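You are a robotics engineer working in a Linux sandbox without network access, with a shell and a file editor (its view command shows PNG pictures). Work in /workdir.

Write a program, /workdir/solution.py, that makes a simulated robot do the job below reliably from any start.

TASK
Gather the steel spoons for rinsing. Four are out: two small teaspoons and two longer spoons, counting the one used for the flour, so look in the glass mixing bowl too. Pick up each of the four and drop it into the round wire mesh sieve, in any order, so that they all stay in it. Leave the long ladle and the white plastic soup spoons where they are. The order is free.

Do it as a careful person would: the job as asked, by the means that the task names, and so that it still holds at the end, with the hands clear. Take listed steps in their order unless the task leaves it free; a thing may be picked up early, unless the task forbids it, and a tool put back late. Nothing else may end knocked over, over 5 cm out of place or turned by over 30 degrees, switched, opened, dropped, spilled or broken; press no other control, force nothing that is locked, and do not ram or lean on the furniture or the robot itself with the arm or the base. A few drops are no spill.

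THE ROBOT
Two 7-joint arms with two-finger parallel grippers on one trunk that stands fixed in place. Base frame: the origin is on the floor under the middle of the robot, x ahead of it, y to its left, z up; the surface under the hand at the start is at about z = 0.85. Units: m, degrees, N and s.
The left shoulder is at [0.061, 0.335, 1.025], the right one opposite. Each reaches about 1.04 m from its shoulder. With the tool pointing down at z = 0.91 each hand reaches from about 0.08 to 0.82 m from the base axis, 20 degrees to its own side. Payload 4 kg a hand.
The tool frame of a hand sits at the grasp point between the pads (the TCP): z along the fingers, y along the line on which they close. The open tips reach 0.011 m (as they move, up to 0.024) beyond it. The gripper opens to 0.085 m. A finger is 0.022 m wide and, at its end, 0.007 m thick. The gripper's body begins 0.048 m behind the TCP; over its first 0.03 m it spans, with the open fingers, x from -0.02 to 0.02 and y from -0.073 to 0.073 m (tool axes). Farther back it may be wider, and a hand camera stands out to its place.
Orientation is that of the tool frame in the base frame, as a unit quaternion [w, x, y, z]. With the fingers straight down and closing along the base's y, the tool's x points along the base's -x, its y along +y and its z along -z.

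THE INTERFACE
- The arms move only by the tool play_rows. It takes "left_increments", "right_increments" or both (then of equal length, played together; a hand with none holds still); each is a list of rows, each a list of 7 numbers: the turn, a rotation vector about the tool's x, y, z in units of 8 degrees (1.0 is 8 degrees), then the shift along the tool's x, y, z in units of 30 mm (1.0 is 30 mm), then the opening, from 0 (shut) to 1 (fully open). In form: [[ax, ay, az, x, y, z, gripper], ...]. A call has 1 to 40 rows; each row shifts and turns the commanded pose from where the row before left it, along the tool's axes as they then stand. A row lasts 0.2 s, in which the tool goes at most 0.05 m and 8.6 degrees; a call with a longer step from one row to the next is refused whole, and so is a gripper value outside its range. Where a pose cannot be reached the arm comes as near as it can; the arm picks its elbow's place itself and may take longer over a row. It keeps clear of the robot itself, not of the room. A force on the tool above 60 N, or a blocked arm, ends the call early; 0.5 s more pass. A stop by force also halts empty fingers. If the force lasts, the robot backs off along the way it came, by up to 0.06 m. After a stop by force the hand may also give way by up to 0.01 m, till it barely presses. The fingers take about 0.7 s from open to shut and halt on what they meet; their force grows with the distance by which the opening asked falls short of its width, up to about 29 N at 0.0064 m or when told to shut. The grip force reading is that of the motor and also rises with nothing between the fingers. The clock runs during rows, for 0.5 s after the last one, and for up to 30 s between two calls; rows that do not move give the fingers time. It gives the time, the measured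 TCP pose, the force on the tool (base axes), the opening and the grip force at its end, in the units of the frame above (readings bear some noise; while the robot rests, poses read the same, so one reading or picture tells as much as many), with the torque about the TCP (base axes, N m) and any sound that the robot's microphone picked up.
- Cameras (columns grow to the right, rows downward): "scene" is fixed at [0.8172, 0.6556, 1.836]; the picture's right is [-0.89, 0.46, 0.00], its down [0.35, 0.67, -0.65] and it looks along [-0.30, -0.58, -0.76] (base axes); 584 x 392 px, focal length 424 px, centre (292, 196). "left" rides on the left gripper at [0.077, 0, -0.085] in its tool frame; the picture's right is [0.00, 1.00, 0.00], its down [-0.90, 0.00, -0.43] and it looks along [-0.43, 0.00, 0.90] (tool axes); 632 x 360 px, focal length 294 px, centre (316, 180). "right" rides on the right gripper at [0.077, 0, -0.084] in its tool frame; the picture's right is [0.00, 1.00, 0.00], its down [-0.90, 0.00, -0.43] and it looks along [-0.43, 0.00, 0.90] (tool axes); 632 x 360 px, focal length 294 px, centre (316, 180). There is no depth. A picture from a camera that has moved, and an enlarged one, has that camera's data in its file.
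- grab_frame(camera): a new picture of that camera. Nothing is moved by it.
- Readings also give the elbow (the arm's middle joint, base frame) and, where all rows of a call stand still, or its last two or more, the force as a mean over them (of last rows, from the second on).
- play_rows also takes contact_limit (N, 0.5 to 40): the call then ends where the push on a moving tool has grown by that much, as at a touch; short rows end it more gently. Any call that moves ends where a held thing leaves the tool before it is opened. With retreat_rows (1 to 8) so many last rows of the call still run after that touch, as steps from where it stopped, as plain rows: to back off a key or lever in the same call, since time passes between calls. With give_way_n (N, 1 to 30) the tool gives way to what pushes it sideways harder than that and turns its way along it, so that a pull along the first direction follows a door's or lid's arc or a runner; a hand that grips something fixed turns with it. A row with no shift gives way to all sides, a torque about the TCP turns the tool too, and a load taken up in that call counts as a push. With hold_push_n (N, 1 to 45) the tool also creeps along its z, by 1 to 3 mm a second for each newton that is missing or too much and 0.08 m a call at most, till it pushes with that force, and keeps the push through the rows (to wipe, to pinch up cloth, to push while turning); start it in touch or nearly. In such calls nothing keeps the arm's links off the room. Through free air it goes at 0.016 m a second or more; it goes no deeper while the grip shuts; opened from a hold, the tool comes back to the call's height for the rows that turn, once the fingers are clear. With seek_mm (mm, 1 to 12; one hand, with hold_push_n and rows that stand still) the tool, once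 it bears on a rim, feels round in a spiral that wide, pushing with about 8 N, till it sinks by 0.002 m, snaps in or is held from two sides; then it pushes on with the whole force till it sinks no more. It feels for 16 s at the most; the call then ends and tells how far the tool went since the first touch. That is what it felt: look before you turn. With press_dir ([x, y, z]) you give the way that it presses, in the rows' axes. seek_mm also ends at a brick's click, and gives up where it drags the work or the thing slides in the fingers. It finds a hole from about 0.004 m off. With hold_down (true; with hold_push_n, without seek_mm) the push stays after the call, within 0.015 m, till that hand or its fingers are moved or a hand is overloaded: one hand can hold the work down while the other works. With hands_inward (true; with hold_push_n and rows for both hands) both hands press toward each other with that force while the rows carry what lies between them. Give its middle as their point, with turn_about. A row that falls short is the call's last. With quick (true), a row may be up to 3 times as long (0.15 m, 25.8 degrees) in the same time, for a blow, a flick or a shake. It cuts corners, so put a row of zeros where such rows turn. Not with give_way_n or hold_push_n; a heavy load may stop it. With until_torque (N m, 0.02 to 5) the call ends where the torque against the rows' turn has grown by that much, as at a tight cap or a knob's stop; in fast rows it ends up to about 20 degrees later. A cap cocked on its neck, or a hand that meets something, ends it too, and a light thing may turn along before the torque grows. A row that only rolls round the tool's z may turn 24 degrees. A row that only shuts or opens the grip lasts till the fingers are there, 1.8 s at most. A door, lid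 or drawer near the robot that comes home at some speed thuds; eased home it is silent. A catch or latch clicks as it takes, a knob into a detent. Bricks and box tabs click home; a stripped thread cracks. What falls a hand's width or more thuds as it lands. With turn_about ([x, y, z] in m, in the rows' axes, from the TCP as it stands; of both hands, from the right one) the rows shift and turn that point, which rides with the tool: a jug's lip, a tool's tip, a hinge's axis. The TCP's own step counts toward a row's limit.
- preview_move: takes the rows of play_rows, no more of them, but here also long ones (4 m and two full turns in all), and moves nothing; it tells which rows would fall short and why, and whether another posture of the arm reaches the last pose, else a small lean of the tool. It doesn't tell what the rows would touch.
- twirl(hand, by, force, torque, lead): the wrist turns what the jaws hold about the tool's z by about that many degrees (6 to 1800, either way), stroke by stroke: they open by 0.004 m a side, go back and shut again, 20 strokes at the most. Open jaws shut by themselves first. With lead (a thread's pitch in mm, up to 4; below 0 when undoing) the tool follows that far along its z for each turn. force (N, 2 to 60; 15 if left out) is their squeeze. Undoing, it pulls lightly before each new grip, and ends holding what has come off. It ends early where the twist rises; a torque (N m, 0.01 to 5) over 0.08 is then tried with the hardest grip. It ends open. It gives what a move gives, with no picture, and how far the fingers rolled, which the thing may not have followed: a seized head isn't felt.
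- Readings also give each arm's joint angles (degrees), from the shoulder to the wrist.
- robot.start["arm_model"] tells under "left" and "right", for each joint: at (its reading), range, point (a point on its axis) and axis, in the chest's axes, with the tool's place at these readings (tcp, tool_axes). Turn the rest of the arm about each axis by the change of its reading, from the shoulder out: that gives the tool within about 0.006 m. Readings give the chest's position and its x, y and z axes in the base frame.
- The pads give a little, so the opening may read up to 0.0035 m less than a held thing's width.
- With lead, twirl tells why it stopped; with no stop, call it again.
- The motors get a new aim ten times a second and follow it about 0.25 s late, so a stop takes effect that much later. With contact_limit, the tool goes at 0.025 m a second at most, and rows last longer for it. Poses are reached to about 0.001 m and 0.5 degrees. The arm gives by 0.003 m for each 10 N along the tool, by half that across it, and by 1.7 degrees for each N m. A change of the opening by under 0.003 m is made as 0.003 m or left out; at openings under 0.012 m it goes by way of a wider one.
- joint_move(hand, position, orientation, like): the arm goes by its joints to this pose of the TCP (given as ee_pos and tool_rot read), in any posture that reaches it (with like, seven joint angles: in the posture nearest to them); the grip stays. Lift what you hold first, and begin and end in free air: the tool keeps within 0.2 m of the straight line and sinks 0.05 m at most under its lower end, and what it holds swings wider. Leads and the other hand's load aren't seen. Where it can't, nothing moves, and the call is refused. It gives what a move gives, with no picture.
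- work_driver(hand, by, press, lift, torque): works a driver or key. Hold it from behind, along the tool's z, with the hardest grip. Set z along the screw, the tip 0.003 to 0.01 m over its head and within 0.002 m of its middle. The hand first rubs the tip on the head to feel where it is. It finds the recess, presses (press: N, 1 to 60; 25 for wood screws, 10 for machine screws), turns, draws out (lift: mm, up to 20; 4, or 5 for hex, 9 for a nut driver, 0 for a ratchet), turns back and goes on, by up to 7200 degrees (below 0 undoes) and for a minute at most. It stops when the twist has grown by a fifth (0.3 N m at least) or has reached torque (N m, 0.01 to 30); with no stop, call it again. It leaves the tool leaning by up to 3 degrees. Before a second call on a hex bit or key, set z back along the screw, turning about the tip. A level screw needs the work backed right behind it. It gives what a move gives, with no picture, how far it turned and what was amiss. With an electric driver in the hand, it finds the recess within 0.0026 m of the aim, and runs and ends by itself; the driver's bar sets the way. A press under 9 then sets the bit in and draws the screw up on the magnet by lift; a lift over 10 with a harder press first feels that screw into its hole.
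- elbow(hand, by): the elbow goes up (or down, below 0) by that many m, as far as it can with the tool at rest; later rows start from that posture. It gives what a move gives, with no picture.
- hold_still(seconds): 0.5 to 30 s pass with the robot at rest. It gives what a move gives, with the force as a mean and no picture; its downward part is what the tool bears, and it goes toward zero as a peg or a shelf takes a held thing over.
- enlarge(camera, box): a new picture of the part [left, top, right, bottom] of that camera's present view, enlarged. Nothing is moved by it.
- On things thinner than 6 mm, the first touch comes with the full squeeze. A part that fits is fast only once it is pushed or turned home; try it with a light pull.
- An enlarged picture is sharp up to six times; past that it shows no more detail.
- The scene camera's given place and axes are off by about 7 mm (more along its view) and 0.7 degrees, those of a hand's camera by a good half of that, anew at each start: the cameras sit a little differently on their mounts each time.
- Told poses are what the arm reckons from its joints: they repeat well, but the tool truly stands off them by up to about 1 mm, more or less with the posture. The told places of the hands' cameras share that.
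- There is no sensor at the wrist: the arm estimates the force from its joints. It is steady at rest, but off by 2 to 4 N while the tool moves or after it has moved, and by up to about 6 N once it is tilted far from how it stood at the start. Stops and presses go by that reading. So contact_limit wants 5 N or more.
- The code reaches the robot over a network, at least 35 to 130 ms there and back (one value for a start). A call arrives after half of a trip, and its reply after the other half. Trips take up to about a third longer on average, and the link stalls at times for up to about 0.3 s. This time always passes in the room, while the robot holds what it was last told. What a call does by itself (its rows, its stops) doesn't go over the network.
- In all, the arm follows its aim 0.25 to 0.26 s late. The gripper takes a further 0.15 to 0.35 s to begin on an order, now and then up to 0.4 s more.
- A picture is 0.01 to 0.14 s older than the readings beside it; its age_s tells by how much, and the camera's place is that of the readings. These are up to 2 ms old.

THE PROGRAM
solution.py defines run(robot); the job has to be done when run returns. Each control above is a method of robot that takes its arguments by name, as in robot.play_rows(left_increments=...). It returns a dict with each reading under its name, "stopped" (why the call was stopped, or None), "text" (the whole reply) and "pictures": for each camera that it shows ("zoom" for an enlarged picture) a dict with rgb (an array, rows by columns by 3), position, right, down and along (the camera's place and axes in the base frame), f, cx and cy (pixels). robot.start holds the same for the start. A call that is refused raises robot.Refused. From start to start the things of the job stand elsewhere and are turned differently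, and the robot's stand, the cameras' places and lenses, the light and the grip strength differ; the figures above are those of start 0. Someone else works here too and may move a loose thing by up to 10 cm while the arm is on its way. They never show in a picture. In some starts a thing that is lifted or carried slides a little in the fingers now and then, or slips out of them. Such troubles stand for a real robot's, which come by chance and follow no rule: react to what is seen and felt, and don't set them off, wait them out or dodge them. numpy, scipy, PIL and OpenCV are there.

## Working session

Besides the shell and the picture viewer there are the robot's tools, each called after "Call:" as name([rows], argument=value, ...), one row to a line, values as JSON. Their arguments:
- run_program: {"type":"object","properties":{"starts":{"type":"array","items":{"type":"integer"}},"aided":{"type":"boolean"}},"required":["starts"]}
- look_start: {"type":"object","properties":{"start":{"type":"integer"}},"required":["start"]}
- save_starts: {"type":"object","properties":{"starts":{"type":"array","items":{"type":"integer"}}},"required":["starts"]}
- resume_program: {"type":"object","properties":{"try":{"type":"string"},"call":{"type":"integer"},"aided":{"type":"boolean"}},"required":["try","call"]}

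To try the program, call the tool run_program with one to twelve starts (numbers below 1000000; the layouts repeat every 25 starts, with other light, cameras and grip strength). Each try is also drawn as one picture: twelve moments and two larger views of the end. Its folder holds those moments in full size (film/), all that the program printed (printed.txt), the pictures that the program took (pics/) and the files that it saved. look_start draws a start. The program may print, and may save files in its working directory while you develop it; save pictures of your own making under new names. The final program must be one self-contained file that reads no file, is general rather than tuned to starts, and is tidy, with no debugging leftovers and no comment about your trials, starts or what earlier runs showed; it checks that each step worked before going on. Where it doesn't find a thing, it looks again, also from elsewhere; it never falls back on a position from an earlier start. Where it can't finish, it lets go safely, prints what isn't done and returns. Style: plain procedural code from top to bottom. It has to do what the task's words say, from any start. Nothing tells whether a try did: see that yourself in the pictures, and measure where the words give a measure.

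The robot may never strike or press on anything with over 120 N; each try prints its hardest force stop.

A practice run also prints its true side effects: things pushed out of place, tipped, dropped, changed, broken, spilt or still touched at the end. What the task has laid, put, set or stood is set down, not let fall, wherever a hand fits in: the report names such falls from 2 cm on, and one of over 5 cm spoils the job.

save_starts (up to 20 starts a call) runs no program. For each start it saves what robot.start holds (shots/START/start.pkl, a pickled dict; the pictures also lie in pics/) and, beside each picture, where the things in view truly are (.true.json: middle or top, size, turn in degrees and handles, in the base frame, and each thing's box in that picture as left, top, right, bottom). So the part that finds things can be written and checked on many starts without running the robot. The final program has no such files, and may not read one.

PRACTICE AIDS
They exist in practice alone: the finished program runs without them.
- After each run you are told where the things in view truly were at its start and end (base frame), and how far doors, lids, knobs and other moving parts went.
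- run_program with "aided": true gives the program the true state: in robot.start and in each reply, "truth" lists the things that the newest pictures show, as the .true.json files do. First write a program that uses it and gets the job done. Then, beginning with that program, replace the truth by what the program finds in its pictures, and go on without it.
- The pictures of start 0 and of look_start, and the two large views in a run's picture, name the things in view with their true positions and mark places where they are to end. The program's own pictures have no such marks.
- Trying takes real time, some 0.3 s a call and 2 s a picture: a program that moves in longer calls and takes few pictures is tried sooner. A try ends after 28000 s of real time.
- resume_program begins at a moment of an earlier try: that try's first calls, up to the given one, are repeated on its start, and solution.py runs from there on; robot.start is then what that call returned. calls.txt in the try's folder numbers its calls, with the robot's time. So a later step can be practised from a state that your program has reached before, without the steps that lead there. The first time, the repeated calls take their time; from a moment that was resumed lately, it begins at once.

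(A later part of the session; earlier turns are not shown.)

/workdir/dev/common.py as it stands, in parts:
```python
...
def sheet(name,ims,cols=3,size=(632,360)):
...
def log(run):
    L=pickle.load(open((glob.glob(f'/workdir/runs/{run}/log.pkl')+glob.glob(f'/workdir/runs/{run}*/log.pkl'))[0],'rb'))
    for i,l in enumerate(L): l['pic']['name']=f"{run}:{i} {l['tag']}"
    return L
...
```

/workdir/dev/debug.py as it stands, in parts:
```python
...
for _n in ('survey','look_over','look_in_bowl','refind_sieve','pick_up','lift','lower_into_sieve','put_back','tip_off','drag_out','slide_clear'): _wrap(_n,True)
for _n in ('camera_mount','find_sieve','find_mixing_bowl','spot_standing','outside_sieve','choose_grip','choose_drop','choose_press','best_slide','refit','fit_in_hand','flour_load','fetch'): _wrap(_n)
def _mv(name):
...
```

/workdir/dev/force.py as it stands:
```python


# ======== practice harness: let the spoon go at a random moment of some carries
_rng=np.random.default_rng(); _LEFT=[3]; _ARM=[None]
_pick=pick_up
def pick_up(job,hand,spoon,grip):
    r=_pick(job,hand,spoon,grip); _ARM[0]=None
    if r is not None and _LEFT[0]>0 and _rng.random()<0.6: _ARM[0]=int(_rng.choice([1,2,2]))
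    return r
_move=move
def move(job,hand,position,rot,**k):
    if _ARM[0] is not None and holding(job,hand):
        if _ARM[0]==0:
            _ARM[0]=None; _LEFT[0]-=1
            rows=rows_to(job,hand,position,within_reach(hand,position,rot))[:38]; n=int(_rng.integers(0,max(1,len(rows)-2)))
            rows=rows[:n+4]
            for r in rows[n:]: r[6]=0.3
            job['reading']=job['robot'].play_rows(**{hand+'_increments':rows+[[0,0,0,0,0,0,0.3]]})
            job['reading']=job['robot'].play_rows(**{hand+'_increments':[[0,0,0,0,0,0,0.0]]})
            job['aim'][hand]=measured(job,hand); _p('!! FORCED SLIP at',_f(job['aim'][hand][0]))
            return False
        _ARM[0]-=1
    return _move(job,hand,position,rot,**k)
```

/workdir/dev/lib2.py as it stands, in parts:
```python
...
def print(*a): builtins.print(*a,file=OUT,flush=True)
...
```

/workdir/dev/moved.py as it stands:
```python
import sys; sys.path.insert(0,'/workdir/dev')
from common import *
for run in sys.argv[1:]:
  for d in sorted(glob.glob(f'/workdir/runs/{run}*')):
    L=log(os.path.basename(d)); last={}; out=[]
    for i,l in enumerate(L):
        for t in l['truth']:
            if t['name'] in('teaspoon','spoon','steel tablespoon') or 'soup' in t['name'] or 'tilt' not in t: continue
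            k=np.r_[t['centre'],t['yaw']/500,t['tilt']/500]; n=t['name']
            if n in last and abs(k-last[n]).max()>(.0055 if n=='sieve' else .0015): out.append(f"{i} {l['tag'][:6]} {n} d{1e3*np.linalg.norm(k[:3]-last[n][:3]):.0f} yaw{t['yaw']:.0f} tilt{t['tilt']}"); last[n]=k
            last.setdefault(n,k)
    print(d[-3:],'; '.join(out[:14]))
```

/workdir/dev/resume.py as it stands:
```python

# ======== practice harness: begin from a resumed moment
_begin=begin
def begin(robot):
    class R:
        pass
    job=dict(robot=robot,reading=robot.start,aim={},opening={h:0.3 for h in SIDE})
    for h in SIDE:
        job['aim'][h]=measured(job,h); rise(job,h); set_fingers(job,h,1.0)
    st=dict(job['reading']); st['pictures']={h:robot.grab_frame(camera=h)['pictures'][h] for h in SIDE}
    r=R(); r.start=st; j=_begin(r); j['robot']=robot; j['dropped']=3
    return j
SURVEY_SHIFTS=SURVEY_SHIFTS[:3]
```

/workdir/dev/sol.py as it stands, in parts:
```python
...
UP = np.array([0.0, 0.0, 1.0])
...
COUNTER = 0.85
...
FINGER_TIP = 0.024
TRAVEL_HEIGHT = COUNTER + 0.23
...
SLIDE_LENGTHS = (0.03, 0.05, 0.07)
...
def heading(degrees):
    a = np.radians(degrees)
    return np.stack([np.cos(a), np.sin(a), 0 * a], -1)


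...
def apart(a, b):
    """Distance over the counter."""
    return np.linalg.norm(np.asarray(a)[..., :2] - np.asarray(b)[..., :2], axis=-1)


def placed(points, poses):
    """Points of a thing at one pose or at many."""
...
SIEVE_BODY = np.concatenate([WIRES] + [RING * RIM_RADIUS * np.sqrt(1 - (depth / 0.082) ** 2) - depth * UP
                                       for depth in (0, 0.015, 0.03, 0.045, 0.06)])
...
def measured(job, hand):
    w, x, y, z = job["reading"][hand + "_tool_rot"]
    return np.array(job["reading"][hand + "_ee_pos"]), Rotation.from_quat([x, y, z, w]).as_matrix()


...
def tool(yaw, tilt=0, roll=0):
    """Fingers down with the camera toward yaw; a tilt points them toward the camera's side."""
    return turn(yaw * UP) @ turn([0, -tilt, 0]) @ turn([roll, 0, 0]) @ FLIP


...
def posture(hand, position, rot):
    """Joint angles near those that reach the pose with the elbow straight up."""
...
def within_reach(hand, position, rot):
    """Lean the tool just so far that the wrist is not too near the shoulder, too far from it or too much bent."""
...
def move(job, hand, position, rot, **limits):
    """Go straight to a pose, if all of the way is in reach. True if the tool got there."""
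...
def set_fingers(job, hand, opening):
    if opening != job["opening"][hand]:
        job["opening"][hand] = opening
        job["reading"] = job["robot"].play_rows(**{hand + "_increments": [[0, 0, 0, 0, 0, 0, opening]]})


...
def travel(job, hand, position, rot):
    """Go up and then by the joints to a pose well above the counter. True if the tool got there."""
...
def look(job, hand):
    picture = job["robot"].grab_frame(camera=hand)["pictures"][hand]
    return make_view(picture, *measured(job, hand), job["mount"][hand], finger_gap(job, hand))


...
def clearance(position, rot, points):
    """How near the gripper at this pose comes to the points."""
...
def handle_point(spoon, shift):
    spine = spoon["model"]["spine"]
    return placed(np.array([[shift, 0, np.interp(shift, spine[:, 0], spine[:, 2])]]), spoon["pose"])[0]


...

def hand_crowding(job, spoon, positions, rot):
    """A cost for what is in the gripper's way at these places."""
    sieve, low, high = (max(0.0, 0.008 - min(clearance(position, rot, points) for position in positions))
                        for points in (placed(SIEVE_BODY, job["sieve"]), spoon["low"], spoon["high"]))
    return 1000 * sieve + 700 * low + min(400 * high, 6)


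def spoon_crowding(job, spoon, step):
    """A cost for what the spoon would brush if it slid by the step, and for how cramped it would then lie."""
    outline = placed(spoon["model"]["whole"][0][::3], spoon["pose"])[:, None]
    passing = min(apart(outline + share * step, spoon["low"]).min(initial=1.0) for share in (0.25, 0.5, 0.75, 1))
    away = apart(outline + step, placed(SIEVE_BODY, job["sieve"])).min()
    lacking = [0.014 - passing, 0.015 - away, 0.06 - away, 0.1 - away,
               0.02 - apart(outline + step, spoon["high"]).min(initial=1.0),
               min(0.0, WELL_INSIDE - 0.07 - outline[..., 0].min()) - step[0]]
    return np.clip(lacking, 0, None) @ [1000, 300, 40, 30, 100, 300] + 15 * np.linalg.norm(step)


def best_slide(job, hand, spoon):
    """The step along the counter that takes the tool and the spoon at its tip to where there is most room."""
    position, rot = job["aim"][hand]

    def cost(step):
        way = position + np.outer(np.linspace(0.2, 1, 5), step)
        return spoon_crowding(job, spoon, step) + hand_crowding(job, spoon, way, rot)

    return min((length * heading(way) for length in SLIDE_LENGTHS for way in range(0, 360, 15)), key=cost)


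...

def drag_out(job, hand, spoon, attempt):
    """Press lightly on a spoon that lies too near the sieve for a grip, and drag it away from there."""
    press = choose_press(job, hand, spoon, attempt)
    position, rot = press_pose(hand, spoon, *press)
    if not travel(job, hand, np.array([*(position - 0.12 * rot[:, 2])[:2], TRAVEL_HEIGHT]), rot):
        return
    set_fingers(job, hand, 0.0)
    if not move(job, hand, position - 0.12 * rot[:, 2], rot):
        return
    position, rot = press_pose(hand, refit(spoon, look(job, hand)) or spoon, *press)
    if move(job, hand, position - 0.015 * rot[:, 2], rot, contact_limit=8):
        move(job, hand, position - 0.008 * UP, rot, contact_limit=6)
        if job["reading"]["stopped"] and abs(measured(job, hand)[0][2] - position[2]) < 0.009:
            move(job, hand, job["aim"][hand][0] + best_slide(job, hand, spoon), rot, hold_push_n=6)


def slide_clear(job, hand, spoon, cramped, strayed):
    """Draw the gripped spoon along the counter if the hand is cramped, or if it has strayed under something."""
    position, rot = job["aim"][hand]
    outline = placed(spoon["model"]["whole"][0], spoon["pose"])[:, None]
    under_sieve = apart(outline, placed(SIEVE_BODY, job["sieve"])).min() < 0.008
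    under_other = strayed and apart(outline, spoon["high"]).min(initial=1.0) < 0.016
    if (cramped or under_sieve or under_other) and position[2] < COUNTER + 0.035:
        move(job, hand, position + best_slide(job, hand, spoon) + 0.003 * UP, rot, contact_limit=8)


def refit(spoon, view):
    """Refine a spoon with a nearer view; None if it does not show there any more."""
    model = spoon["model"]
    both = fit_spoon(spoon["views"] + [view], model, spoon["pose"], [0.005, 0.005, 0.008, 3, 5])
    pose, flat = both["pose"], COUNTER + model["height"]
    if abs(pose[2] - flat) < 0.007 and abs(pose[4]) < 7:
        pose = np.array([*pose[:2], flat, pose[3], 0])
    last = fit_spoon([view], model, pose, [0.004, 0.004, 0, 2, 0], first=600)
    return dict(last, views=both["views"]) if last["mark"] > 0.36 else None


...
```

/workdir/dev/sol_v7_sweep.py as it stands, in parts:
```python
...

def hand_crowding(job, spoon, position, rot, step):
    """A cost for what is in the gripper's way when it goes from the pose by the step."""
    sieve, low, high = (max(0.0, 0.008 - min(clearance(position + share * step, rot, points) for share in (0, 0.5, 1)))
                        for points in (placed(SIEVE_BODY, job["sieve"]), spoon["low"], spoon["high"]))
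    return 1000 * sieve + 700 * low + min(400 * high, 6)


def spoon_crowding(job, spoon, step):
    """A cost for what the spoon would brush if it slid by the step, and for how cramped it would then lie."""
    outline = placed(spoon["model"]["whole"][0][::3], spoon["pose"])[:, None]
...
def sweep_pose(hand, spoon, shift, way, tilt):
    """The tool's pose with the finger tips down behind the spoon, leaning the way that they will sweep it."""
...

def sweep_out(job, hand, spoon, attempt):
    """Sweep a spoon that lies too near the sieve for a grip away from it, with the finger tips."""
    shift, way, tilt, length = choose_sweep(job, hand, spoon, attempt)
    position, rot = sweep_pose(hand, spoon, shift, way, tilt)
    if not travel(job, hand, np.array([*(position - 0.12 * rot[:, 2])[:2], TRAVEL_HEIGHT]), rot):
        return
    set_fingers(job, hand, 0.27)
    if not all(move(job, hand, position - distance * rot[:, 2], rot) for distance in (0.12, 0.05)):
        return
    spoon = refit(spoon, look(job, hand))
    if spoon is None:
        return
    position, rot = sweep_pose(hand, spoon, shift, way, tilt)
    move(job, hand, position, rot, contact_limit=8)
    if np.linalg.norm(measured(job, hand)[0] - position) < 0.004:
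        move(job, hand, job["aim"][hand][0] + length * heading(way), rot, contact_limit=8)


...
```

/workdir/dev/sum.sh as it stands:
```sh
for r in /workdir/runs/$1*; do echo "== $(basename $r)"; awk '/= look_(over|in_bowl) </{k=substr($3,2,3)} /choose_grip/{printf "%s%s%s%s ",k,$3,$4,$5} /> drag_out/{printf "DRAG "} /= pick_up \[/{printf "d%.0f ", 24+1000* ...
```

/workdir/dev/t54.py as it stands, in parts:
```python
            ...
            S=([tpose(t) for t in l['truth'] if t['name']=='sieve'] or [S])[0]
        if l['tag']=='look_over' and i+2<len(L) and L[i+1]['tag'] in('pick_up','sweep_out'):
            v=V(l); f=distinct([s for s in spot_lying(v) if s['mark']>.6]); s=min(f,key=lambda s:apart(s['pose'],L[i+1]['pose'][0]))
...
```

```bash
cd /workdir; for r in 032_start75 034_start158; do echo == $r; cut -c1-330 runs/$r/trace.txt | sed 's/stopped in row.*tool got/TOUCH/' | awk '/> drag_out/{p=1;n++} p&&n<=3{print} /= drag_out/{p=0}' | grep -vE "travel|set_fingers|drag_out" | sed 's/tea\[[^]]*0.9[0-9]*\][-0-9/]* //g; s/spo\[[^]]*\][-0-9/]* //' | cut -c1-200; done; cd dev; cat > t71.py <<'EOF'
from data import *
ims=[]
for r in ('032_start75','034_start158'):
    L=log(r); I=[i for i,l in enumerate(L) if l['tag']=='drag_out'][:2]; J=[i for i,l in enumerate(L) if l['tag']=='look_over'][0]
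    ims+= [L[i]['pic'] for i in [J]+I]
sheet('a',[ims[i] for i in (0,3,1,4,2,5)],cols=2)
EOF
python3 t71.py
```

```text
== 032_start75
  = choose_press (-0.081, 120, 0)
    r move [0.4957 -0.2412 1.0065] -34 w 0.0 t 691.4  
    look 11 tea[0.373, -0.215, 0.892]122/38 sie[0.341, -0.139, 0.896]105/3 tea[0.367, -0.179, 0.891]-171/25 ste[0.437, -0.267, 0.86]-152/22
  = refit <flour spoon [0.4192 -0.2746 0.8575 207.1 0.0] 0.84>
    r move [0.4954 -0.2404 0.9015] -33 w 0.0 t 696.5  
    r move [0.4954 -0.2404 0.8785] -33 w 0.0 t 698.0  
  = choose_press (-0.103, 120, 0)
    r move [0.5161 -0.2335 1.0145] -33 w 0.0 t 716.2  
    look 13 tea[0.373, -0.215, 0.892]122/38 sie[0.341, -0.139, 0.896]105/3 tea[0.367, -0.179, 0.891]-171/25 ste[0.439, -0.268, 0.86]-155/22
  = refit <flour spoon [0.4214 -0.2759 0.8575 206.5 0.0] 0.82>
    r move [0.5177 -0.2327 0.9095] -33 w 0.0 t 721.2  
    r move [0.5177 -0.2327 0.8865] -33 w 0.0 t 722.8  
  = choose_press (-0.081, 120, 0)
    r move [0.4978 -0.2419 1.0065] -32 w 0.0 t 740.0  
    look 15 tea[0.373, -0.215, 0.892]122/38 sie[0.341, -0.139, 0.896]105/3 tea[0.367, -0.179, 0.891]-171/25 ste[0.439, -0.269, 0.86]-155/22
  = refit <flour spoon [0.4217 -0.2764 0.8575 207.0 0.0] 0.82>
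    r move [0.4979 -0.2424 0.9015] -33 w 0.0 t 745.0  
    r move [0.4979 -0.2424 0.8785] -33 w 0.0 t 746.5  
== 034_start158
  = choose_press (0.046, 30, 0)
    l move [0.4206 -0.0920 1.0110] -69 w 0.0 t 496.8  
    look 13 sie[0.344, -0.062, 0.889]-78/15 tea[0.426, -0.026, 0.858]80/176 ste[0.339, 0.144, 0.86]-156/22
  = refit <teaspoon [0.4236 -0.0445 0.8591 259.8 0.0] 0.92>
    l move [0.4172 -0.0945 0.9060] -70 w 0.0 t 501.9  
    l move [0.4172 -0.0945 0.8830] -70 w 0.0 t 504.3  
  = choose_press (-0.073, 300, 30)
    l move [0.4959 0.0525 0.9842] -159 w 0.0 t 525.1  
    look 15 sie[0.344, -0.062, 0.889]-78/15 tea[0.426, -0.026, 0.858]80/176 ste[0.339, 0.144, 0.86]-156/22
  = refit <teaspoon [0.4248 -0.0429 0.8591 260.8 0.0] 0.98>
    l move [0.4458 0.0327 0.8933] -159 w 0.0 t 530.2  
    l move [0.4388 0.0301 0.8723] -159 w 0.0 t 531.7  FAIL at [0.4434 0.0319 0.8855] TOUCH [16, 49, -16, 72, -10, 80, 133] [0.2, -0.5, 0.8]
  = best_slide [0.0350 0.0606 0.0000]
    l move [0.4784 0.0925 0.8855] -159 w 0.0 t 533.4  
  = choose_press (0.046, 30, 0)
    l move [0.4203 -0.0922 1.0110] -69 w 0.0 t 558.7  
    look 19 sie[0.344, -0.062, 0.889]-78/15 tea[0.426, -0.026, 0.858]80/176 ste[0.339, 0.144, 0.86]-156/22
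  = refit <teaspoon [0.4238 -0.0436 0.8591 260.3 0.0] 0.94>
    l move [0.4178 -0.0936 0.9060] -70 w 0.0 t 564.5  
    l move [0.4178 -0.0936 0.8830] -70 w 0.0 t 566.1  
```

View /workdir/out/a.png

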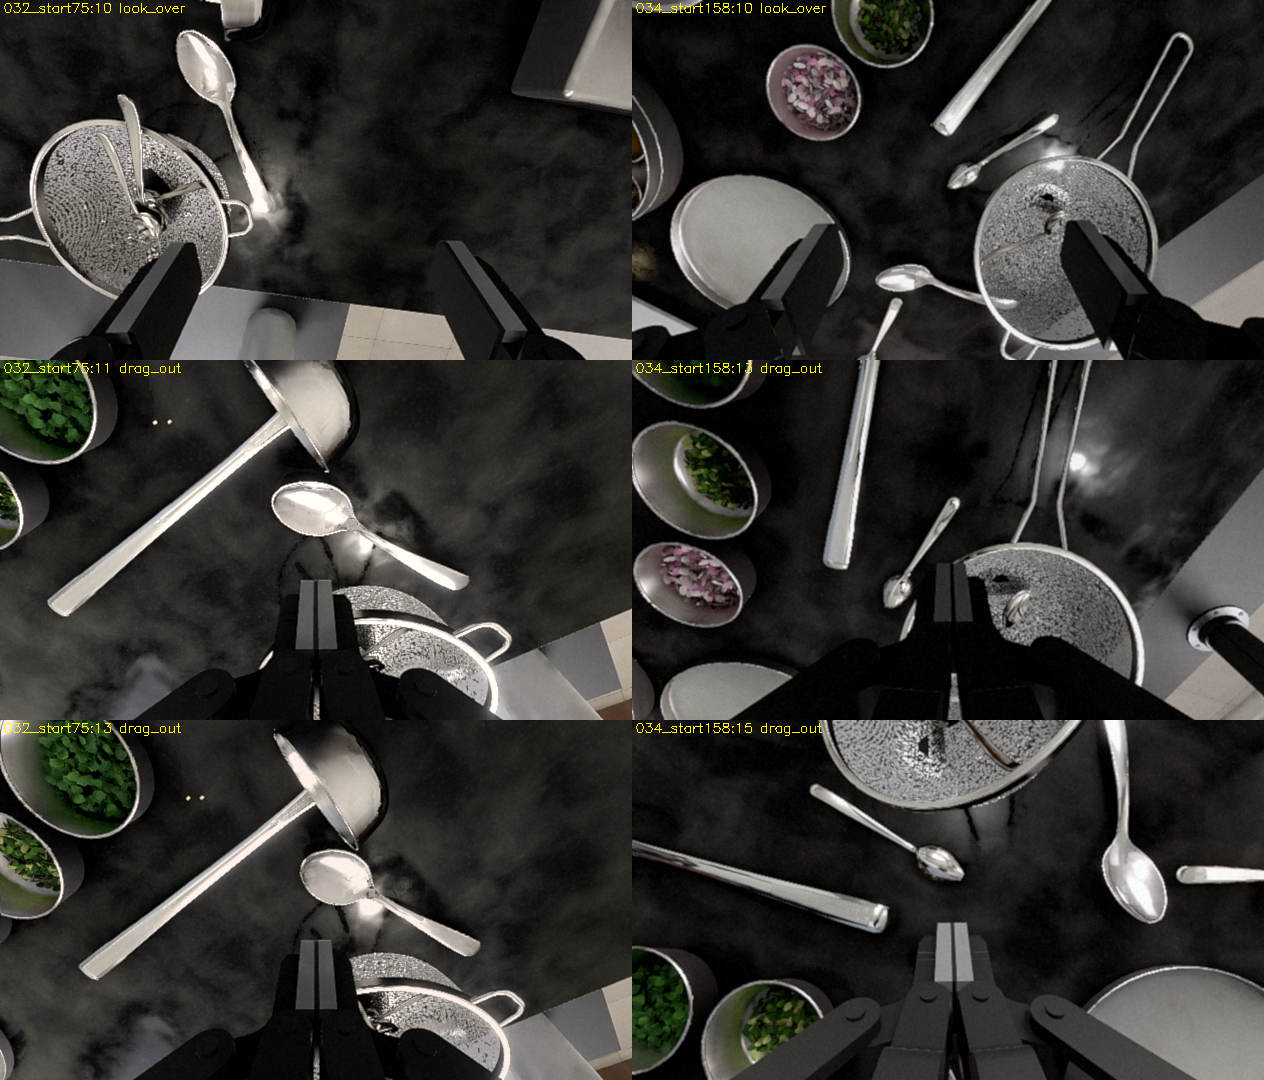

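```bash
cd /workdir/dev; python3 - <<'EOF'
s=open('sol.py').read()
old=s[s.index('    if move(job, hand, position - 0.015 * rot[:, 2], rot, contact_limit=8):'):s.index('def slide_clear')]
new='''    if move(job, hand, position - 0.015 * rot[:, 2], rot, contact_limit=8):
        move(job, hand, position + (COUNTER - handle_point(spoon, press[0])[2]) * UP, rot, contact_limit=6)
        if measured(job, hand)[0][2] < position[2] + 0.009:
            move(job, hand, job["aim"][hand][0] + best_slide(job, hand, spoon), rot, hold_push_n=6)


'''
s=s.replace(old,new)
open('sol.py','w').write(s)
EOF
cd ..; cat dev/sol.py dev/debug.py dev/resume.py > solution.py; python -m py_compile solution.py
```

```text
(no output)
```

Call:
resume_program(try="019_start75", call=341, aided=true)

```text
start 75: the program ran to its end; ended at 984 s after 172 calls; force stops 0; side effects: sieve was pushed out of place; picture: runs/036_start75/film.png
truly, at the start (base frame, m): teaspoon middle [0.297, 0.18, 0.857], turned -178.0 degrees; sieve middle [0.34, -0.139, 0.896], turned 105.0 degrees; teaspoon middle [0.58, 0.11, 0.857], turned 0.0 degrees; spoon middle [0.416, 0.386, 0.859], turned -74.0 degrees; steel tablespoon middle [0.818, -0.217, 0.905], turned -152.0 degrees; ladle middle [0.55, -0.15, 0.894], turned -86.0 degrees; chopped green chilli bowl middle [0.645, -0.045, 0.868], turned -90.0 degrees; chopped coriander bowl middle [0.655, -0.14, 0.868], turned -90.0 degrees; chopped onion bowl middle [0.65, 0.05, 0.868], turned -90.0 degrees; measuring jug middle [0.665, -0.365, 0.922], turned -125.0 degrees; spice box lid middle [0.595, 0.26, 0.857], turned -90.0 degrees
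truly, at the end (base frame, m): teaspoon middle [0.373, -0.168, 0.903], turned 121.0 degrees; sieve middle [0.376, -0.098, 0.889], turned 47.0 degrees; teaspoon middle [0.382, -0.13, 0.895], turned 163.0 degrees; spoon middle [0.395, -0.159, 0.909], turned 145.0 degrees; steel tablespoon middle [0.37, -0.165, 0.908], turned -29.0 degrees; measuring jug middle [0.665, -0.365, 0.922], turned -125.0 degrees; glass mixing bowl middle [0.852, -0.181, 0.89], turned -90.0 degrees; ladle middle [0.555, -0.149, 0.894], turned -87.0 degrees; chopped coriander bowl middle [0.658, -0.141, 0.868], turned -95.0 degrees; chopped green chilli bowl middle [0.645, -0.045, 0.868], turned -90.0 degrees; used soup spoon middle [0.879, -0.017, 0.869], turned 24.0 degrees; steel kadai pan middle [0.695, -0.69, 1.036], turned -65.0 degrees; small steel plate middle [0.852, 0.024, 0.86], turned -90.0 degrees; soup spoon middle [0.835, 0.05, 0.869], turned 104.0 degrees; chopped onion bowl middle [0.65, 0.05, 0.868], turned -90.0 degrees; big burner pan support middle [0.695, -0.69, 0.964], turned -90.0 degrees
truly, parts that move: kitchen scale tare button slides from 0 (shut) to 2 (open) mm: -0 at the start, -0 to -0 on the way, -0 at the end; big burner knob turns from 0 (shut) to 170 (open) degrees: 0 at the start, 0 to 0 on the way, 0 at the end; pot cupboard drawer slides from 0 (shut) to 575 (open) mm: 0 at the start, 0 to 0 on the way, 0 at the end
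All four spoons were dropped into the sieve, and none is left outside it.
```

Call:
resume_program(try="025_start158", call=254, aided=true)

```text
start 158: the program ran to its end; ended at 895 s after 271 calls; force stops 0; side effects: none; picture: runs/037_start158/film.png
truly, at the start (base frame, m): teaspoon middle [0.34, 0.17, 0.857], turned 0.0 degrees; sieve middle [0.33, -0.05, 0.896], turned -90.0 degrees; teaspoon middle [0.53, 0.11, 0.857], turned 0.0 degrees; spoon middle [0.224, 0.394, 0.859], turned 62.0 degrees; steel tablespoon middle [0.768, -0.217, 0.905], turned -152.0 degrees; ladle middle [0.5, -0.15, 0.894], turned -86.0 degrees; chopped green chilli bowl middle [0.595, -0.045, 0.868], turned -90.0 degrees; chopped coriander bowl middle [0.605, -0.14, 0.868], turned -90.0 degrees; spice box lid middle [0.545, 0.26, 0.857], turned -90.0 degrees; chopped onion bowl middle [0.6, 0.05, 0.868], turned -90.0 degrees
truly, at the end (base frame, m): teaspoon middle [0.348, 0.012, 0.9], turned -136.0 degrees; sieve middle [0.344, -0.062, 0.889], turned -78.0 degrees; teaspoon middle [0.337, -0.032, 0.893], turned 146.0 degrees; spoon middle [0.324, -0.053, 0.905], turned 50.0 degrees; steel tablespoon middle [0.391, -0.029, 0.906], turned 5.0 degrees; measuring jug middle [0.615, -0.365, 0.922], turned -125.0 degrees; glass mixing bowl middle [0.802, -0.181, 0.89], turned -90.0 degrees; ladle middle [0.5, -0.15, 0.894], turned -86.0 degrees; chopped coriander bowl middle [0.605, -0.14, 0.868], turned -90.0 degrees; skimmer middle [0.831, -0.57, 1.237], turned -175.0 degrees; chopped green chilli bowl middle [0.595, -0.045, 0.868], turned -90.0 degrees; used soup spoon middle [0.829, -0.017, 0.869], turned 24.0 degrees; steel kadai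 pan middle [0.645, -0.69, 1.036], turned -65.0 degrees; turner middle [0.83, -0.67, 1.246], turned 180.0 degrees; big burner pan support middle [0.645, -0.69, 0.964], turned -90.0 degrees; small steel plate middle [0.802, 0.024, 0.86], turned -90.0 degrees
truly, parts that move: big burner knob turns from 0 (shut) to 170 (open) degrees: 0 at the start, 0 to 0 on the way, 0 at the end; small burner knob turns from 0 (shut) to 170 (open) degrees: 0 at the start, 0 to 0 on the way, 0 at the end; kitchen scale tare button slides from 0 (shut) to 2 (open) mm: -0 at the start, -0 to -0 on the way, -0 at the end
All four spoons were dropped into the sieve, and none is left outside it.
```

```bash
cd /workdir; for k in 036 037; do sh dev/sum.sh $k | grep -v "as much as was asked" | cut -c1-400; python3 dev/moved.py $k | grep -v tumbler; done
```

```text
== 036_start75
| survey flo(-0.020,25,-20) DRAG no; flo(-0.020,25,-20) DRAG no; flo(-0.020,25,-20) DRAG no; | survey refind flo(0.000,0,0) d6 ok; | survey 
t75 16 look_i sieve d54 yaw47 tilt16
== 037_start158
| survey refind tea(0.020,-25,-20) DRAG no; tea(0.020,-25,-20) DRAG no; refind tea(0.020,-25,-20) DRAG no; refind flo(-0.010,20,0) d-1 ok; lon(0.000,0,0) d10 ok; | survey tea(0.020,-25,-20) DRAG no; refind tea(0.000,-5,0) d7 SLIDE ok; | survey 
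158 
```

```bash
cd /workdir; for r in 036_start75 037_start158; do echo == $r; cut -c1-330 runs/$r/trace.txt | sed 's/stopped in row.*tool got/TOUCH/' | awk '/> drag_out/{p=1;n++} p&&n<=4{print} /= drag_out/{p=0}' | grep -vE "travel|set_fingers|drag_out|refit" | sed 's/tea\[[^]]*0.[89][09][0-9]*\][-0-9/]* //g; s/spo\[[^]]*\][-0-9/]* //; s/TOUCH.*/TOUCH/' | cut -c1-150; done; cd dev; cat > t71.py <<'EOF'
from data import *
L=log('036_start75'); sheet('a',[L[i]['pic'] for i in (12,14,15,17)],cols=2)
EOF
python3 t71.py
```

```text
== 036_start75
  = choose_press (-0.081, 120, 0)
    r move [0.4955 -0.2413 1.0065] -34 w 0.0 t 698.4  
    look 11 sie[0.341, -0.139, 0.896]105/3 ste[0.437, -0.267, 0.86]-152/22
    r move [0.4953 -0.2406 0.9015] -33 w 0.0 t 703.5  
    r move [0.4953 -0.2406 0.8740] -33 w 0.0 t 705.5  FAIL at [0.4963 -0.2399 0.8784] TOUCH
  = best_slide [0.0000 0.0300 0.0000]
    r move [0.4963 -0.2099 0.8784] -33 w 0.0 t 707.0  
  = choose_press (-0.103, 90, 0)
    r move [0.5147 -0.2072 1.0145] -56 w 0.0 t 728.3  
    look 13 sie[0.341, -0.139, 0.896]105/3 ste[0.443, -0.25, 0.86]-146/21
    r move [0.5154 -0.2068 0.9095] -56 w 0.0 t 733.4  
    r move [0.5154 -0.2068 0.8740] -56 w 0.0 t 735.7  FAIL at [0.5158 -0.2066 0.8785] TOUCH
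  = best_slide [0.0000 0.0500 0.0000]
    r move [0.5158 -0.1566 0.8785] -56 w 0.0 t 737.4  
  = choose_press (-0.059, 150, 0)
    r move [0.4921 -0.1837 0.9988] 17 w 0.0 t 756.3  
    look 15 sie[0.341, -0.139, 0.896]106/3 ste[0.462, -0.214, 0.86]-132/22
    r move [0.4932 -0.1843 0.8938] 17 w 0.0 t 761.5  
    r move [0.4932 -0.1843 0.8740] 17 w 0.0 t 763.2  FAIL at [0.4935 -0.1847 0.8785] TOUCH
  = best_slide [-0.0000 -0.0500 0.0000]
    r move [0.4935 -0.2347 0.8785] 17 w 0.0 t 764.9  
== 037_start158
  = choose_press (0.046, 30, 0)
    l move [0.4202 -0.0921 1.0110] -69 w 0.0 t 505.0  
    look 13 tea[0.349, 0.011, 0.9]-134/42 sie[0.344, -0.062, 0.889]-78/15 tea[0.426, -0.026, 0.858]80/176 ste[0.339, 0.144, 0.86]-156/22
    l move [0.4182 -0.0943 0.9060] -70 w 0.0 t 510.1  
    l move [0.4182 -0.0943 0.8740] -70 w 0.0 t 512.4  FAIL at [0.4181 -0.0948 0.8780] TOUCH
  = best_slide [0.0260 -0.0150 0.0000]
    l move [0.4441 -0.1098 0.8780] -70 w 0.0 t 513.9  
  = choose_press (-0.073, 300, 15)
    l move [0.4623 0.0394 0.9959] -159 w 0.0 t 534.7  
    look 15 tea[0.349, 0.011, 0.9]-134/42 sie[0.344, -0.062, 0.889]-78/15 tea[0.426, -0.026, 0.858]80/176 ste[0.339, 0.144, 0.86]-156/22
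    l move [0.4358 0.0302 0.8945] -159 w 0.0 t 539.8  
    l move [0.4322 0.0289 0.8760] -159 w 0.0 t 541.3  FAIL at [0.4346 0.0291 0.8864] TOUCH
  = best_slide [0.0290 0.0078 0.0000]
    l move [0.4636 0.0369 0.8864] -159 w 0.0 t 543.0  
  = choose_press (0.046, 30, 0)
    l move [0.4206 -0.0921 1.0110] -69 w 0.0 t 568.6  
    look 19 tea[0.349, 0.011, 0.9]-134/42 sie[0.344, -0.062, 0.889]-78/15 tea[0.426, -0.026, 0.858]80/176 ste[0.339, 0.144, 0.86]-156/22
    l move [0.4176 -0.0946 0.9060] -70 w 0.0 t 573.9  
    l move [0.4176 -0.0946 0.8740] -70 w 0.0 t 576.2  FAIL at [0.4179 -0.0945 0.8780] TOUCH
  = best_slide [0.0260 -0.0150 0.0000]
    l move [0.4439 -0.1095 0.8780] -70 w 0.0 t 577.7  
  = choose_press (0.056, 60, 0)
    l move [0.4171 -0.0909 0.9960] -43 w 0.0 t 757.3  
    look 51 sie[0.344, -0.062, 0.889]-78/15 tea[0.426, -0.026, 0.858]80/176 ste[0.391, -0.029, 0.907]4/28
    l move [0.4167 -0.0891 0.8910] -43 w 0.0 t 762.4  
    l move [0.4167 -0.0891 0.8740] -43 w 0.0 t 764.1  FAIL at [0.4165 -0.0897 0.8779] TOUCH
  = best_slide [0.0181 -0.0676 0.0000]
    l move [0.4346 -0.1573 0.8779] -43 w 0.0 t 765.8  
```

View /workdir/out/a.png

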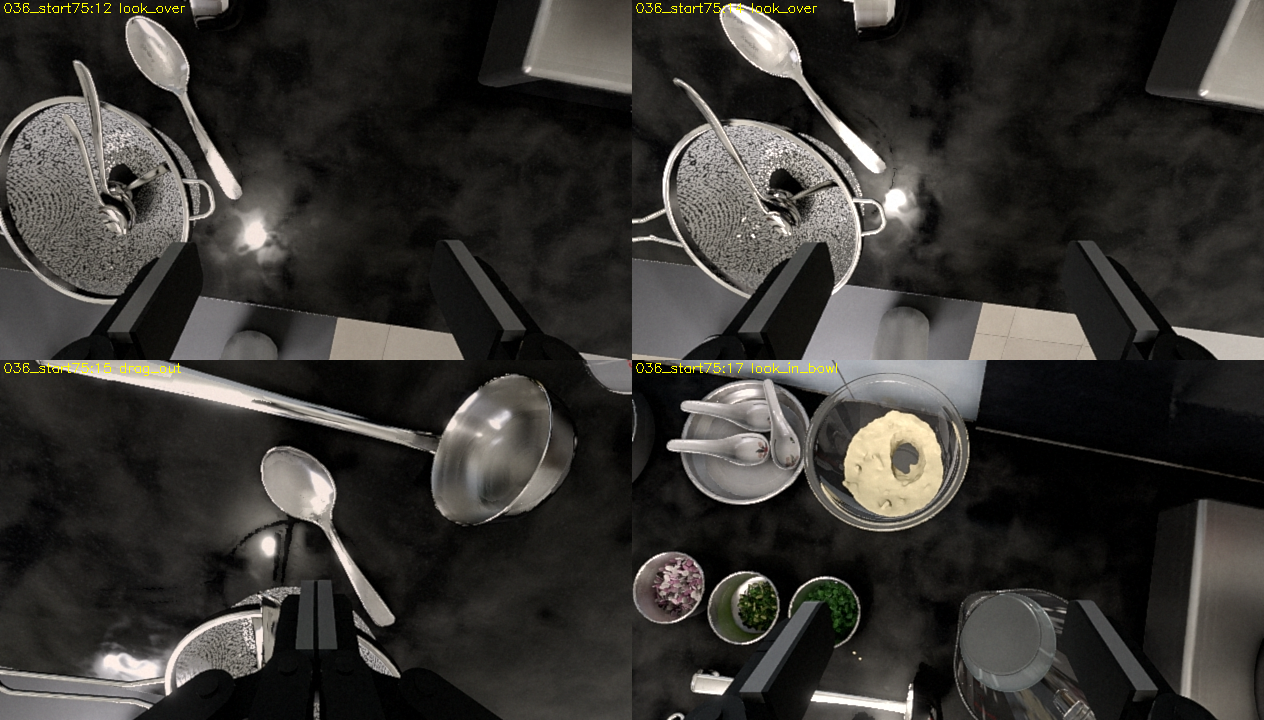

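```bash
cd /workdir/dev; cp sol.py sol_v8_drag.py; python3 - <<'EOF'
s=open('sol.py').read()
old=s[s.index('def hand_crowding'):s.index('def spoon_crowding')]
new='''def hand_crowding(job, spoon, position, rot, step):
    """A cost for what is in the gripper's way when it goes from the pose by the step."""
    way = position + np.outer(np.linspace(0, 1, 5), step)
    sieve, low, high = (max(0.0, 0.008 - min(clearance(place, rot, points) for place in way))
                        for points in (placed(SIEVE_BODY, job["sieve"]), spoon["low"], spoon["high"]))
    return 1000 * sieve + 700 * low + min(400 * high, 6)


'''
s=s.replace(old,new)
old=s[s.index('def best_slide'):s.index('def refit')]
new='''def sweep_pose(hand, spoon, shift, way, tilt, on_top):
    """The tool's pose with the finger tips down behind the spoon or on it, leaning the way that they will go."""
    edge, middle = spoon["model"]["whole"][0], handle_point(spoon, shift)
    near = placed(edge[abs(edge[:, 0] - shift) < 0.02], spoon["pose"])
    behind = ((middle - near) @ heading(way) + (near[:, 2] - COUNTER) * np.tan(np.radians(tilt))).max() + 0.003
    point = np.array([*(middle + (0.014 if on_top else -behind) * heading(way))[:2], COUNTER + 0.0015])
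    rot = within_reach(hand, point, tool(way + 180, tilt))
    return point - rot @ [-0.011, 0, FINGER_TIP] + 0.018 * abs(rot[2, 1]) * UP, rot


def choose_sweep(job, hand, spoon, attempt):
    """Where along a spoon to sweep it aside, which way, how to lean, whether from on top, and how far to go.

    From on top it is only dragged by friction, which is less sure but needs no room behind it.
    """
    tip, end = spoon["model"]["spine"][[0, -1], 0]
    across, along = (spoon["pose"][3] + np.array(ways) for ways in ([65, 90, 115, -65, -90, -115], [0, 30, -30]))
    paths = {(way, length): spoon_crowding(job, spoon, length * heading(way))
             for way in [*across, *along] for length in SLIDE_LENGTHS}

    def cost(sweep):
        shift, way, tilt, on_top, length = sweep
        position, rot = sweep_pose(hand, spoon, shift, way, tilt, on_top)
        twisted = abs(posture(hand, position, rot)[6]) > 160
        return (paths[way, length] + hand_crowding(job, spoon, position, rot, length * heading(way)) + tilt / 30
                + 5 * twisted + 6 * on_top + abs(shift - (0.35, 0.0, 0.7)[attempt] * tip) / 0.03)

    shifts = np.linspace(tip + 0.02, end - 0.02, 9)
    return min(itertools.chain(itertools.product(shifts, across, (0, 15, 30, 45, 55), [False], SLIDE_LENGTHS),
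                               itertools.product([*shifts, end - 0.005], [*across, *along], [0], [True], SLIDE_LENGTHS)),
               key=cost)


def sweep_out(job, hand, spoon, attempt):
    """Sweep a spoon that lies too near the sieve for a grip away from it, with the finger tips."""
    shift, way, tilt, on_top, length = choose_sweep(job, hand, spoon, attempt)
    position, rot = sweep_pose(hand, spoon, shift, way, tilt, on_top)
    if not travel(job, hand, np.array([*(position - 0.12 * rot[:, 2])[:2], TRAVEL_HEIGHT]), rot):
        return
    set_fingers(job, hand, 0.0 if on_top else 0.27)
    if not all(move(job, hand, position - distance * rot[:, 2], rot) for distance in (0.12, 0.06)):
        return
    position, rot = sweep_pose(hand, refit(spoon, look(job, hand)) or spoon, shift, way, tilt, on_top)
    move(job, hand, position, rot, contact_limit=8)
    if np.linalg.norm(measured(job, hand)[0] - position) < (0.018 if on_top else 0.004):
        limits = dict(hold_push_n=6) if on_top else dict(contact_limit=8)
        move(job, hand, job["aim"][hand][0] + length * heading(way), rot, **limits)


def slide_clear(job, hand, spoon, cramped, strayed):
    """Draw the gripped spoon along the counter if the hand is cramped, or if it has strayed under something."""
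    position, rot = job["aim"][hand]
    outline = placed(spoon["model"]["whole"][0], spoon["pose"])[:, None]
    under_sieve = apart(outline, placed(SIEVE_BODY, job["sieve"])).min() < 0.008
    under_other = strayed and apart(outline, spoon["high"]).min(initial=1.0) < 0.016
    if (cramped or under_sieve or under_other) and position[2] < COUNTER + 0.035:
        steps = [length * heading(way) for length in SLIDE_LENGTHS for way in range(0, 360, 15)]
        costs = [spoon_crowding(job, spoon, step) + hand_crowding(job, spoon, position, rot, step) for step in steps]
        move(job, hand, position + steps[np.argmin(costs)] + 0.003 * UP, rot, contact_limit=8)


'''
s=s.replace(old,new)
s=s.replace("        drag_out(job, hand, spoon, attempt)","        sweep_out(job, hand, spoon, attempt)")
open('sol.py','w').write(s)
d=open('debug.py').read().replace("'drag_out'","'sweep_out'").replace("'choose_press','best_slide'","'choose_sweep'")
open('debug.py','w').write(d)
t=open('sum.sh').read().replace("/> drag_out/{printf \"DRAG \"}","/= choose_sweep/{printf \"SWEEP%s%s%s%s%s \",$3,$4,$5,$6,$7}")
open('sum.sh','w').write(t)
EOF
cd ..; cat dev/sol.py dev/debug.py dev/resume.py > solution.py; python -m py_compile solution.py
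```

```text
(no output)
```

Call:
resume_program(try="019_start75", call=341, aided=true)

```text
start 75: the program ran to its end; ended at 832 s after 108 calls; force stops 0; side effects: none; picture: runs/038_start75/film.png
truly, at the start (base frame, m): teaspoon middle [0.297, 0.18, 0.857], turned -178.0 degrees; sieve middle [0.34, -0.139, 0.896], turned 105.0 degrees; teaspoon middle [0.58, 0.11, 0.857], turned 0.0 degrees; spoon middle [0.416, 0.386, 0.859], turned -74.0 degrees; steel tablespoon middle [0.818, -0.217, 0.905], turned -152.0 degrees; ladle middle [0.55, -0.15, 0.894], turned -86.0 degrees; chopped green chilli bowl middle [0.645, -0.045, 0.868], turned -90.0 degrees; chopped coriander bowl middle [0.655, -0.14, 0.868], turned -90.0 degrees; chopped onion bowl middle [0.65, 0.05, 0.868], turned -90.0 degrees; measuring jug middle [0.665, -0.365, 0.922], turned -125.0 degrees; spice box lid middle [0.595, 0.26, 0.857], turned -90.0 degrees
truly, at the end (base frame, m): teaspoon middle [0.379, -0.212, 0.892], turned 122.0 degrees; sieve middle [0.341, -0.139, 0.896], turned 105.0 degrees; teaspoon middle [0.367, -0.179, 0.891], turned -171.0 degrees; spoon middle [0.396, -0.194, 0.908], turned 176.0 degrees; steel tablespoon middle [0.384, -0.169, 0.913], turned 6.0 degrees; measuring jug middle [0.665, -0.365, 0.922], turned -125.0 degrees; ladle middle [0.555, -0.149, 0.894], turned -87.0 degrees; glass mixing bowl middle [0.852, -0.181, 0.89], turned -90.0 degrees; chopped coriander bowl middle [0.658, -0.141, 0.868], turned -95.0 degrees; chopped green chilli bowl middle [0.645, -0.045, 0.868], turned -90.0 degrees; used soup spoon middle [0.879, -0.017, 0.869], turned 24.0 degrees; steel kadai pan middle [0.695, -0.69, 1.036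], turned -65.0 degrees; chopped onion bowl middle [0.65, 0.05, 0.868], turned -90.0 degrees; small steel plate middle [0.852, 0.024, 0.86], turned -90.0 degrees; soup spoon middle [0.835, 0.05, 0.869], turned 104.0 degrees; big burner pan support middle [0.695, -0.69, 0.964], turned -90.0 degrees
truly, parts that move: big burner knob turns from 0 (shut) to 170 (open) degrees: 0 at the start, 0 to 0 on the way, 0 at the end; kitchen scale tare button slides from 0 (shut) to 2 (open) mm: -0 at the start, -0 to -0 on the way, -0 at the end; pot cupboard drawer slides from 0 (shut) to 575 (open) mm: 0 at the start, 0 to 0 on the way, 0 at the end
All four spoons were dropped into the sieve, and none is left outside it.
```

Call:
resume_program(try="025_start158", call=254, aided=true)

```text
start 158: the program ran to its end; ended at 777 s after 216 calls; force stops 0; side effects: none; picture: runs/039_start158/film.png
truly, at the start (base frame, m): teaspoon middle [0.34, 0.17, 0.857], turned 0.0 degrees; sieve middle [0.33, -0.05, 0.896], turned -90.0 degrees; teaspoon middle [0.53, 0.11, 0.857], turned 0.0 degrees; spoon middle [0.224, 0.394, 0.859], turned 62.0 degrees; steel tablespoon middle [0.768, -0.217, 0.905], turned -152.0 degrees; ladle middle [0.5, -0.15, 0.894], turned -86.0 degrees; chopped green chilli bowl middle [0.595, -0.045, 0.868], turned -90.0 degrees; chopped coriander bowl middle [0.605, -0.14, 0.868], turned -90.0 degrees; spice box lid middle [0.545, 0.26, 0.857], turned -90.0 degrees; chopped onion bowl middle [0.6, 0.05, 0.868], turned -90.0 degrees
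truly, at the end (base frame, m): teaspoon middle [0.337, 0.026, 0.891], turned -118.0 degrees; sieve middle [0.339, -0.052, 0.896], turned -78.0 degrees; teaspoon middle [0.364, -0.01, 0.895], turned -164.0 degrees; spoon middle [0.313, -0.023, 0.908], turned 39.0 degrees; steel tablespoon middle [0.363, 0.0, 0.909], turned 19.0 degrees; measuring jug middle [0.615, -0.365, 0.922], turned -125.0 degrees; glass mixing bowl middle [0.802, -0.181, 0.89], turned -90.0 degrees; ladle middle [0.5, -0.15, 0.894], turned -86.0 degrees; chopped coriander bowl middle [0.605, -0.14, 0.868], turned -90.0 degrees; skimmer middle [0.831, -0.57, 1.237], turned -175.0 degrees; chopped green chilli bowl middle [0.595, -0.045, 0.868], turned -90.0 degrees; used soup spoon middle [0.829, -0.017, 0.869], turned 24.0 degrees; steel kadai pan middle [0.645, -0.69, 1.036], turned -65.0 degrees; turner middle [0.83, -0.67, 1.246], turned 180.0 degrees; big burner pan support middle [0.645, -0.69, 0.964], turned -90.0 degrees; chopped onion bowl middle [0.6, 0.05, 0.868], turned -90.0 degrees
truly, parts that move: big burner knob turns from 0 (shut) to 170 (open) degrees: 0 at the start, 0 to 0 on the way, 0 at the end; small burner knob turns from 0 (shut) to 170 (open) degrees: 0 at the start, 0 to 0 on the way, 0 at the end; kitchen scale tare button slides from 0 (shut) to 2 (open) mm: -0 at the start, -0 to -0 on the way, -0 at the end
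All four spoons were dropped into the sieve, and none is left outside it.
```

Call:
resume_program(try="028_start165", call=294, aided=true)

```text
start 165: the program ran to its end; ended at 800 s after 129 calls; force stops 0; side effects: none; picture: runs/040_start165/film.png
truly, at the start (base frame, m): teaspoon middle [0.258, 0.222, 0.857], turned 110.0 degrees; sieve middle [0.34, -0.174, 0.896], turned 73.0 degrees; teaspoon middle [0.451, 0.116, 0.857], turned 75.0 degrees; spoon middle [0.344, 0.556, 0.859], turned 124.0 degrees; steel tablespoon middle [0.818, -0.167, 0.905], turned -152.0 degrees; ladle middle [0.55, -0.1, 0.894], turned -86.0 degrees; spice box lid middle [0.595, 0.31, 0.857], turned -90.0 degrees; chopped green chilli bowl middle [0.645, 0.005, 0.868], turned -90.0 degrees; chopped coriander bowl middle [0.655, -0.09, 0.868], turned -90.0 degrees; kitchen scale tare button middle [0.532, 0.5, 0.869], slid to -0.0 (shut 0.0, open 0.002); chopped onion bowl middle [0.65, 0.1, 0.868], turned -90.0 degrees
truly, at the end (base frame, m): teaspoon middle [0.333, -0.242, 0.9], turned 128.0 degrees; sieve middle [0.338, -0.167, 0.889], turned 71.0 degrees; teaspoon middle [0.328, -0.225, 0.895], turned 144.0 degrees; spoon middle [0.364, -0.184, 0.903], turned -173.0 degrees; steel tablespoon middle [0.38, -0.196, 0.903], turned -5.0 degrees; measuring jug middle [0.665, -0.315, 0.922], turned -125.0 degrees; glass mixing bowl middle [0.852, -0.131, 0.89], turned -90.0 degrees; ladle middle [0.55, -0.1, 0.894], turned -86.0 degrees; chopped coriander bowl middle [0.655, -0.09, 0.868], turned -90.0 degrees; skimmer middle [0.881, -0.52, 1.237], turned -175.0 degrees; chopped green chilli bowl middle [0.645, 0.005, 0.868], turned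 -90.0 degrees; used soup spoon middle [0.879, 0.033, 0.869], turned 24.0 degrees; steel kadai pan middle [0.695, -0.64, 1.036], turned -65.0 degrees; turner middle [0.88, -0.62, 1.246], turned 180.0 degrees; big burner pan support middle [0.695, -0.64, 0.964], turned -90.0 degrees; chopped onion bowl middle [0.65, 0.1, 0.868], turned -90.0 degrees
truly, parts that move: kitchen scale tare button slides from 0 (shut) to 2 (open) mm: -0 at the start, -0 to -0 on the way, -0 at the end; pot cupboard drawer slides from 0 (shut) to 575 (open) mm: 0 at the start, 0 to 0 on the way, 0 at the end; top brown cabinet drawer slides from 0 (shut) to 575 (open) mm: 0 at the start, 0 to 0 on the way, 0 at the end; second brown cabinet drawer slides from 0 (shut) to 575 (open) mm: 0 at the start, 0 to 0 on the way, 0 at the end; big burner knob turns from 0 (shut) to 170 (open) degrees: 0 at the start, 0 to 0 on the way, 0 at the end
All four spoons were dropped into the sieve, and none is left outside it.
```

```bash
cd /workdir; for k in 038 039 040; do sh dev/sum.sh $k | grep -v "as much as was asked" | cut -c1-500; python3 dev/moved.py $k | grep -v tumbler; done
```

```text
== 038_start75
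| survey flo(-0.020,25,-20) SWEEP(-0.018,296.259,45,False,0.070) no; flo(-0.010,0,0) d6 SLIDE ok; | survey 
t75 
== 039_start158
| survey refind tea(0.020,-25,-20) SWEEP(0.047,325.740,0,True,0.030) no; tea(0.000,-20,-10) d1 SLIDE no; refind tea(0.010,0,0) d7 ok; refind flo(-0.010,20,0) d-1 ok; lon(0.000,0,0) d10 refind ok; | survey 
158 37 look_o sieve d13 yaw-78 tilt0
== 040_start165
| survey tea(0.000,10,0) SWEEP(0.057,94.899,0,True,0.050) no; tea(0.020,0,0) d8 SLIDE no; tea(0.010,0,0) d8 ok; | survey 
165 
```

```bash
cd /workdir; cp dev/sol.py dev/sol_v9.py; awk 'length>120{print FILENAME":"NR": "length}' dev/sol.py; python3 - <<'EOF'
import ast,re,collections
s=open('/workdir/dev/sol.py').read(); t=ast.parse(s)
names=[n.name for n in t.body if isinstance(n,ast.FunctionDef)]+[x.id for n in t.body if isinstance(n,ast.Assign) for tt in n.targets for x in ast.walk(tt) if isinstance(x,ast.Name)]
use=collections.Counter(x.id for x in ast.walk(t) if isinstance(x,ast.Name) and isinstance(x.ctx,ast.Load))
print('unused top',[n for n in names if not use[n]])
for f in t.body:
    if isinstance(f,ast.FunctionDef):
        st={x.id for x in ast.walk(f) if isinstance(x,ast.Name) and isinstance(x.ctx,ast.Store)}|{a.arg for a in f.args.args}
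        ld={x.id for x in ast.walk(f) if isinstance(x,ast.Name) and isinstance(x.ctx,ast.Load)}
        if st-ld-{'_'}: print(f.name,st-ld)
EOF
cat dev/sol.py dev/debug.py dev/force.py > solution.py; python -m py_compile solution.py && echo ok
```

```text
dev/sol.py:789: 121
unused top []
ok
```

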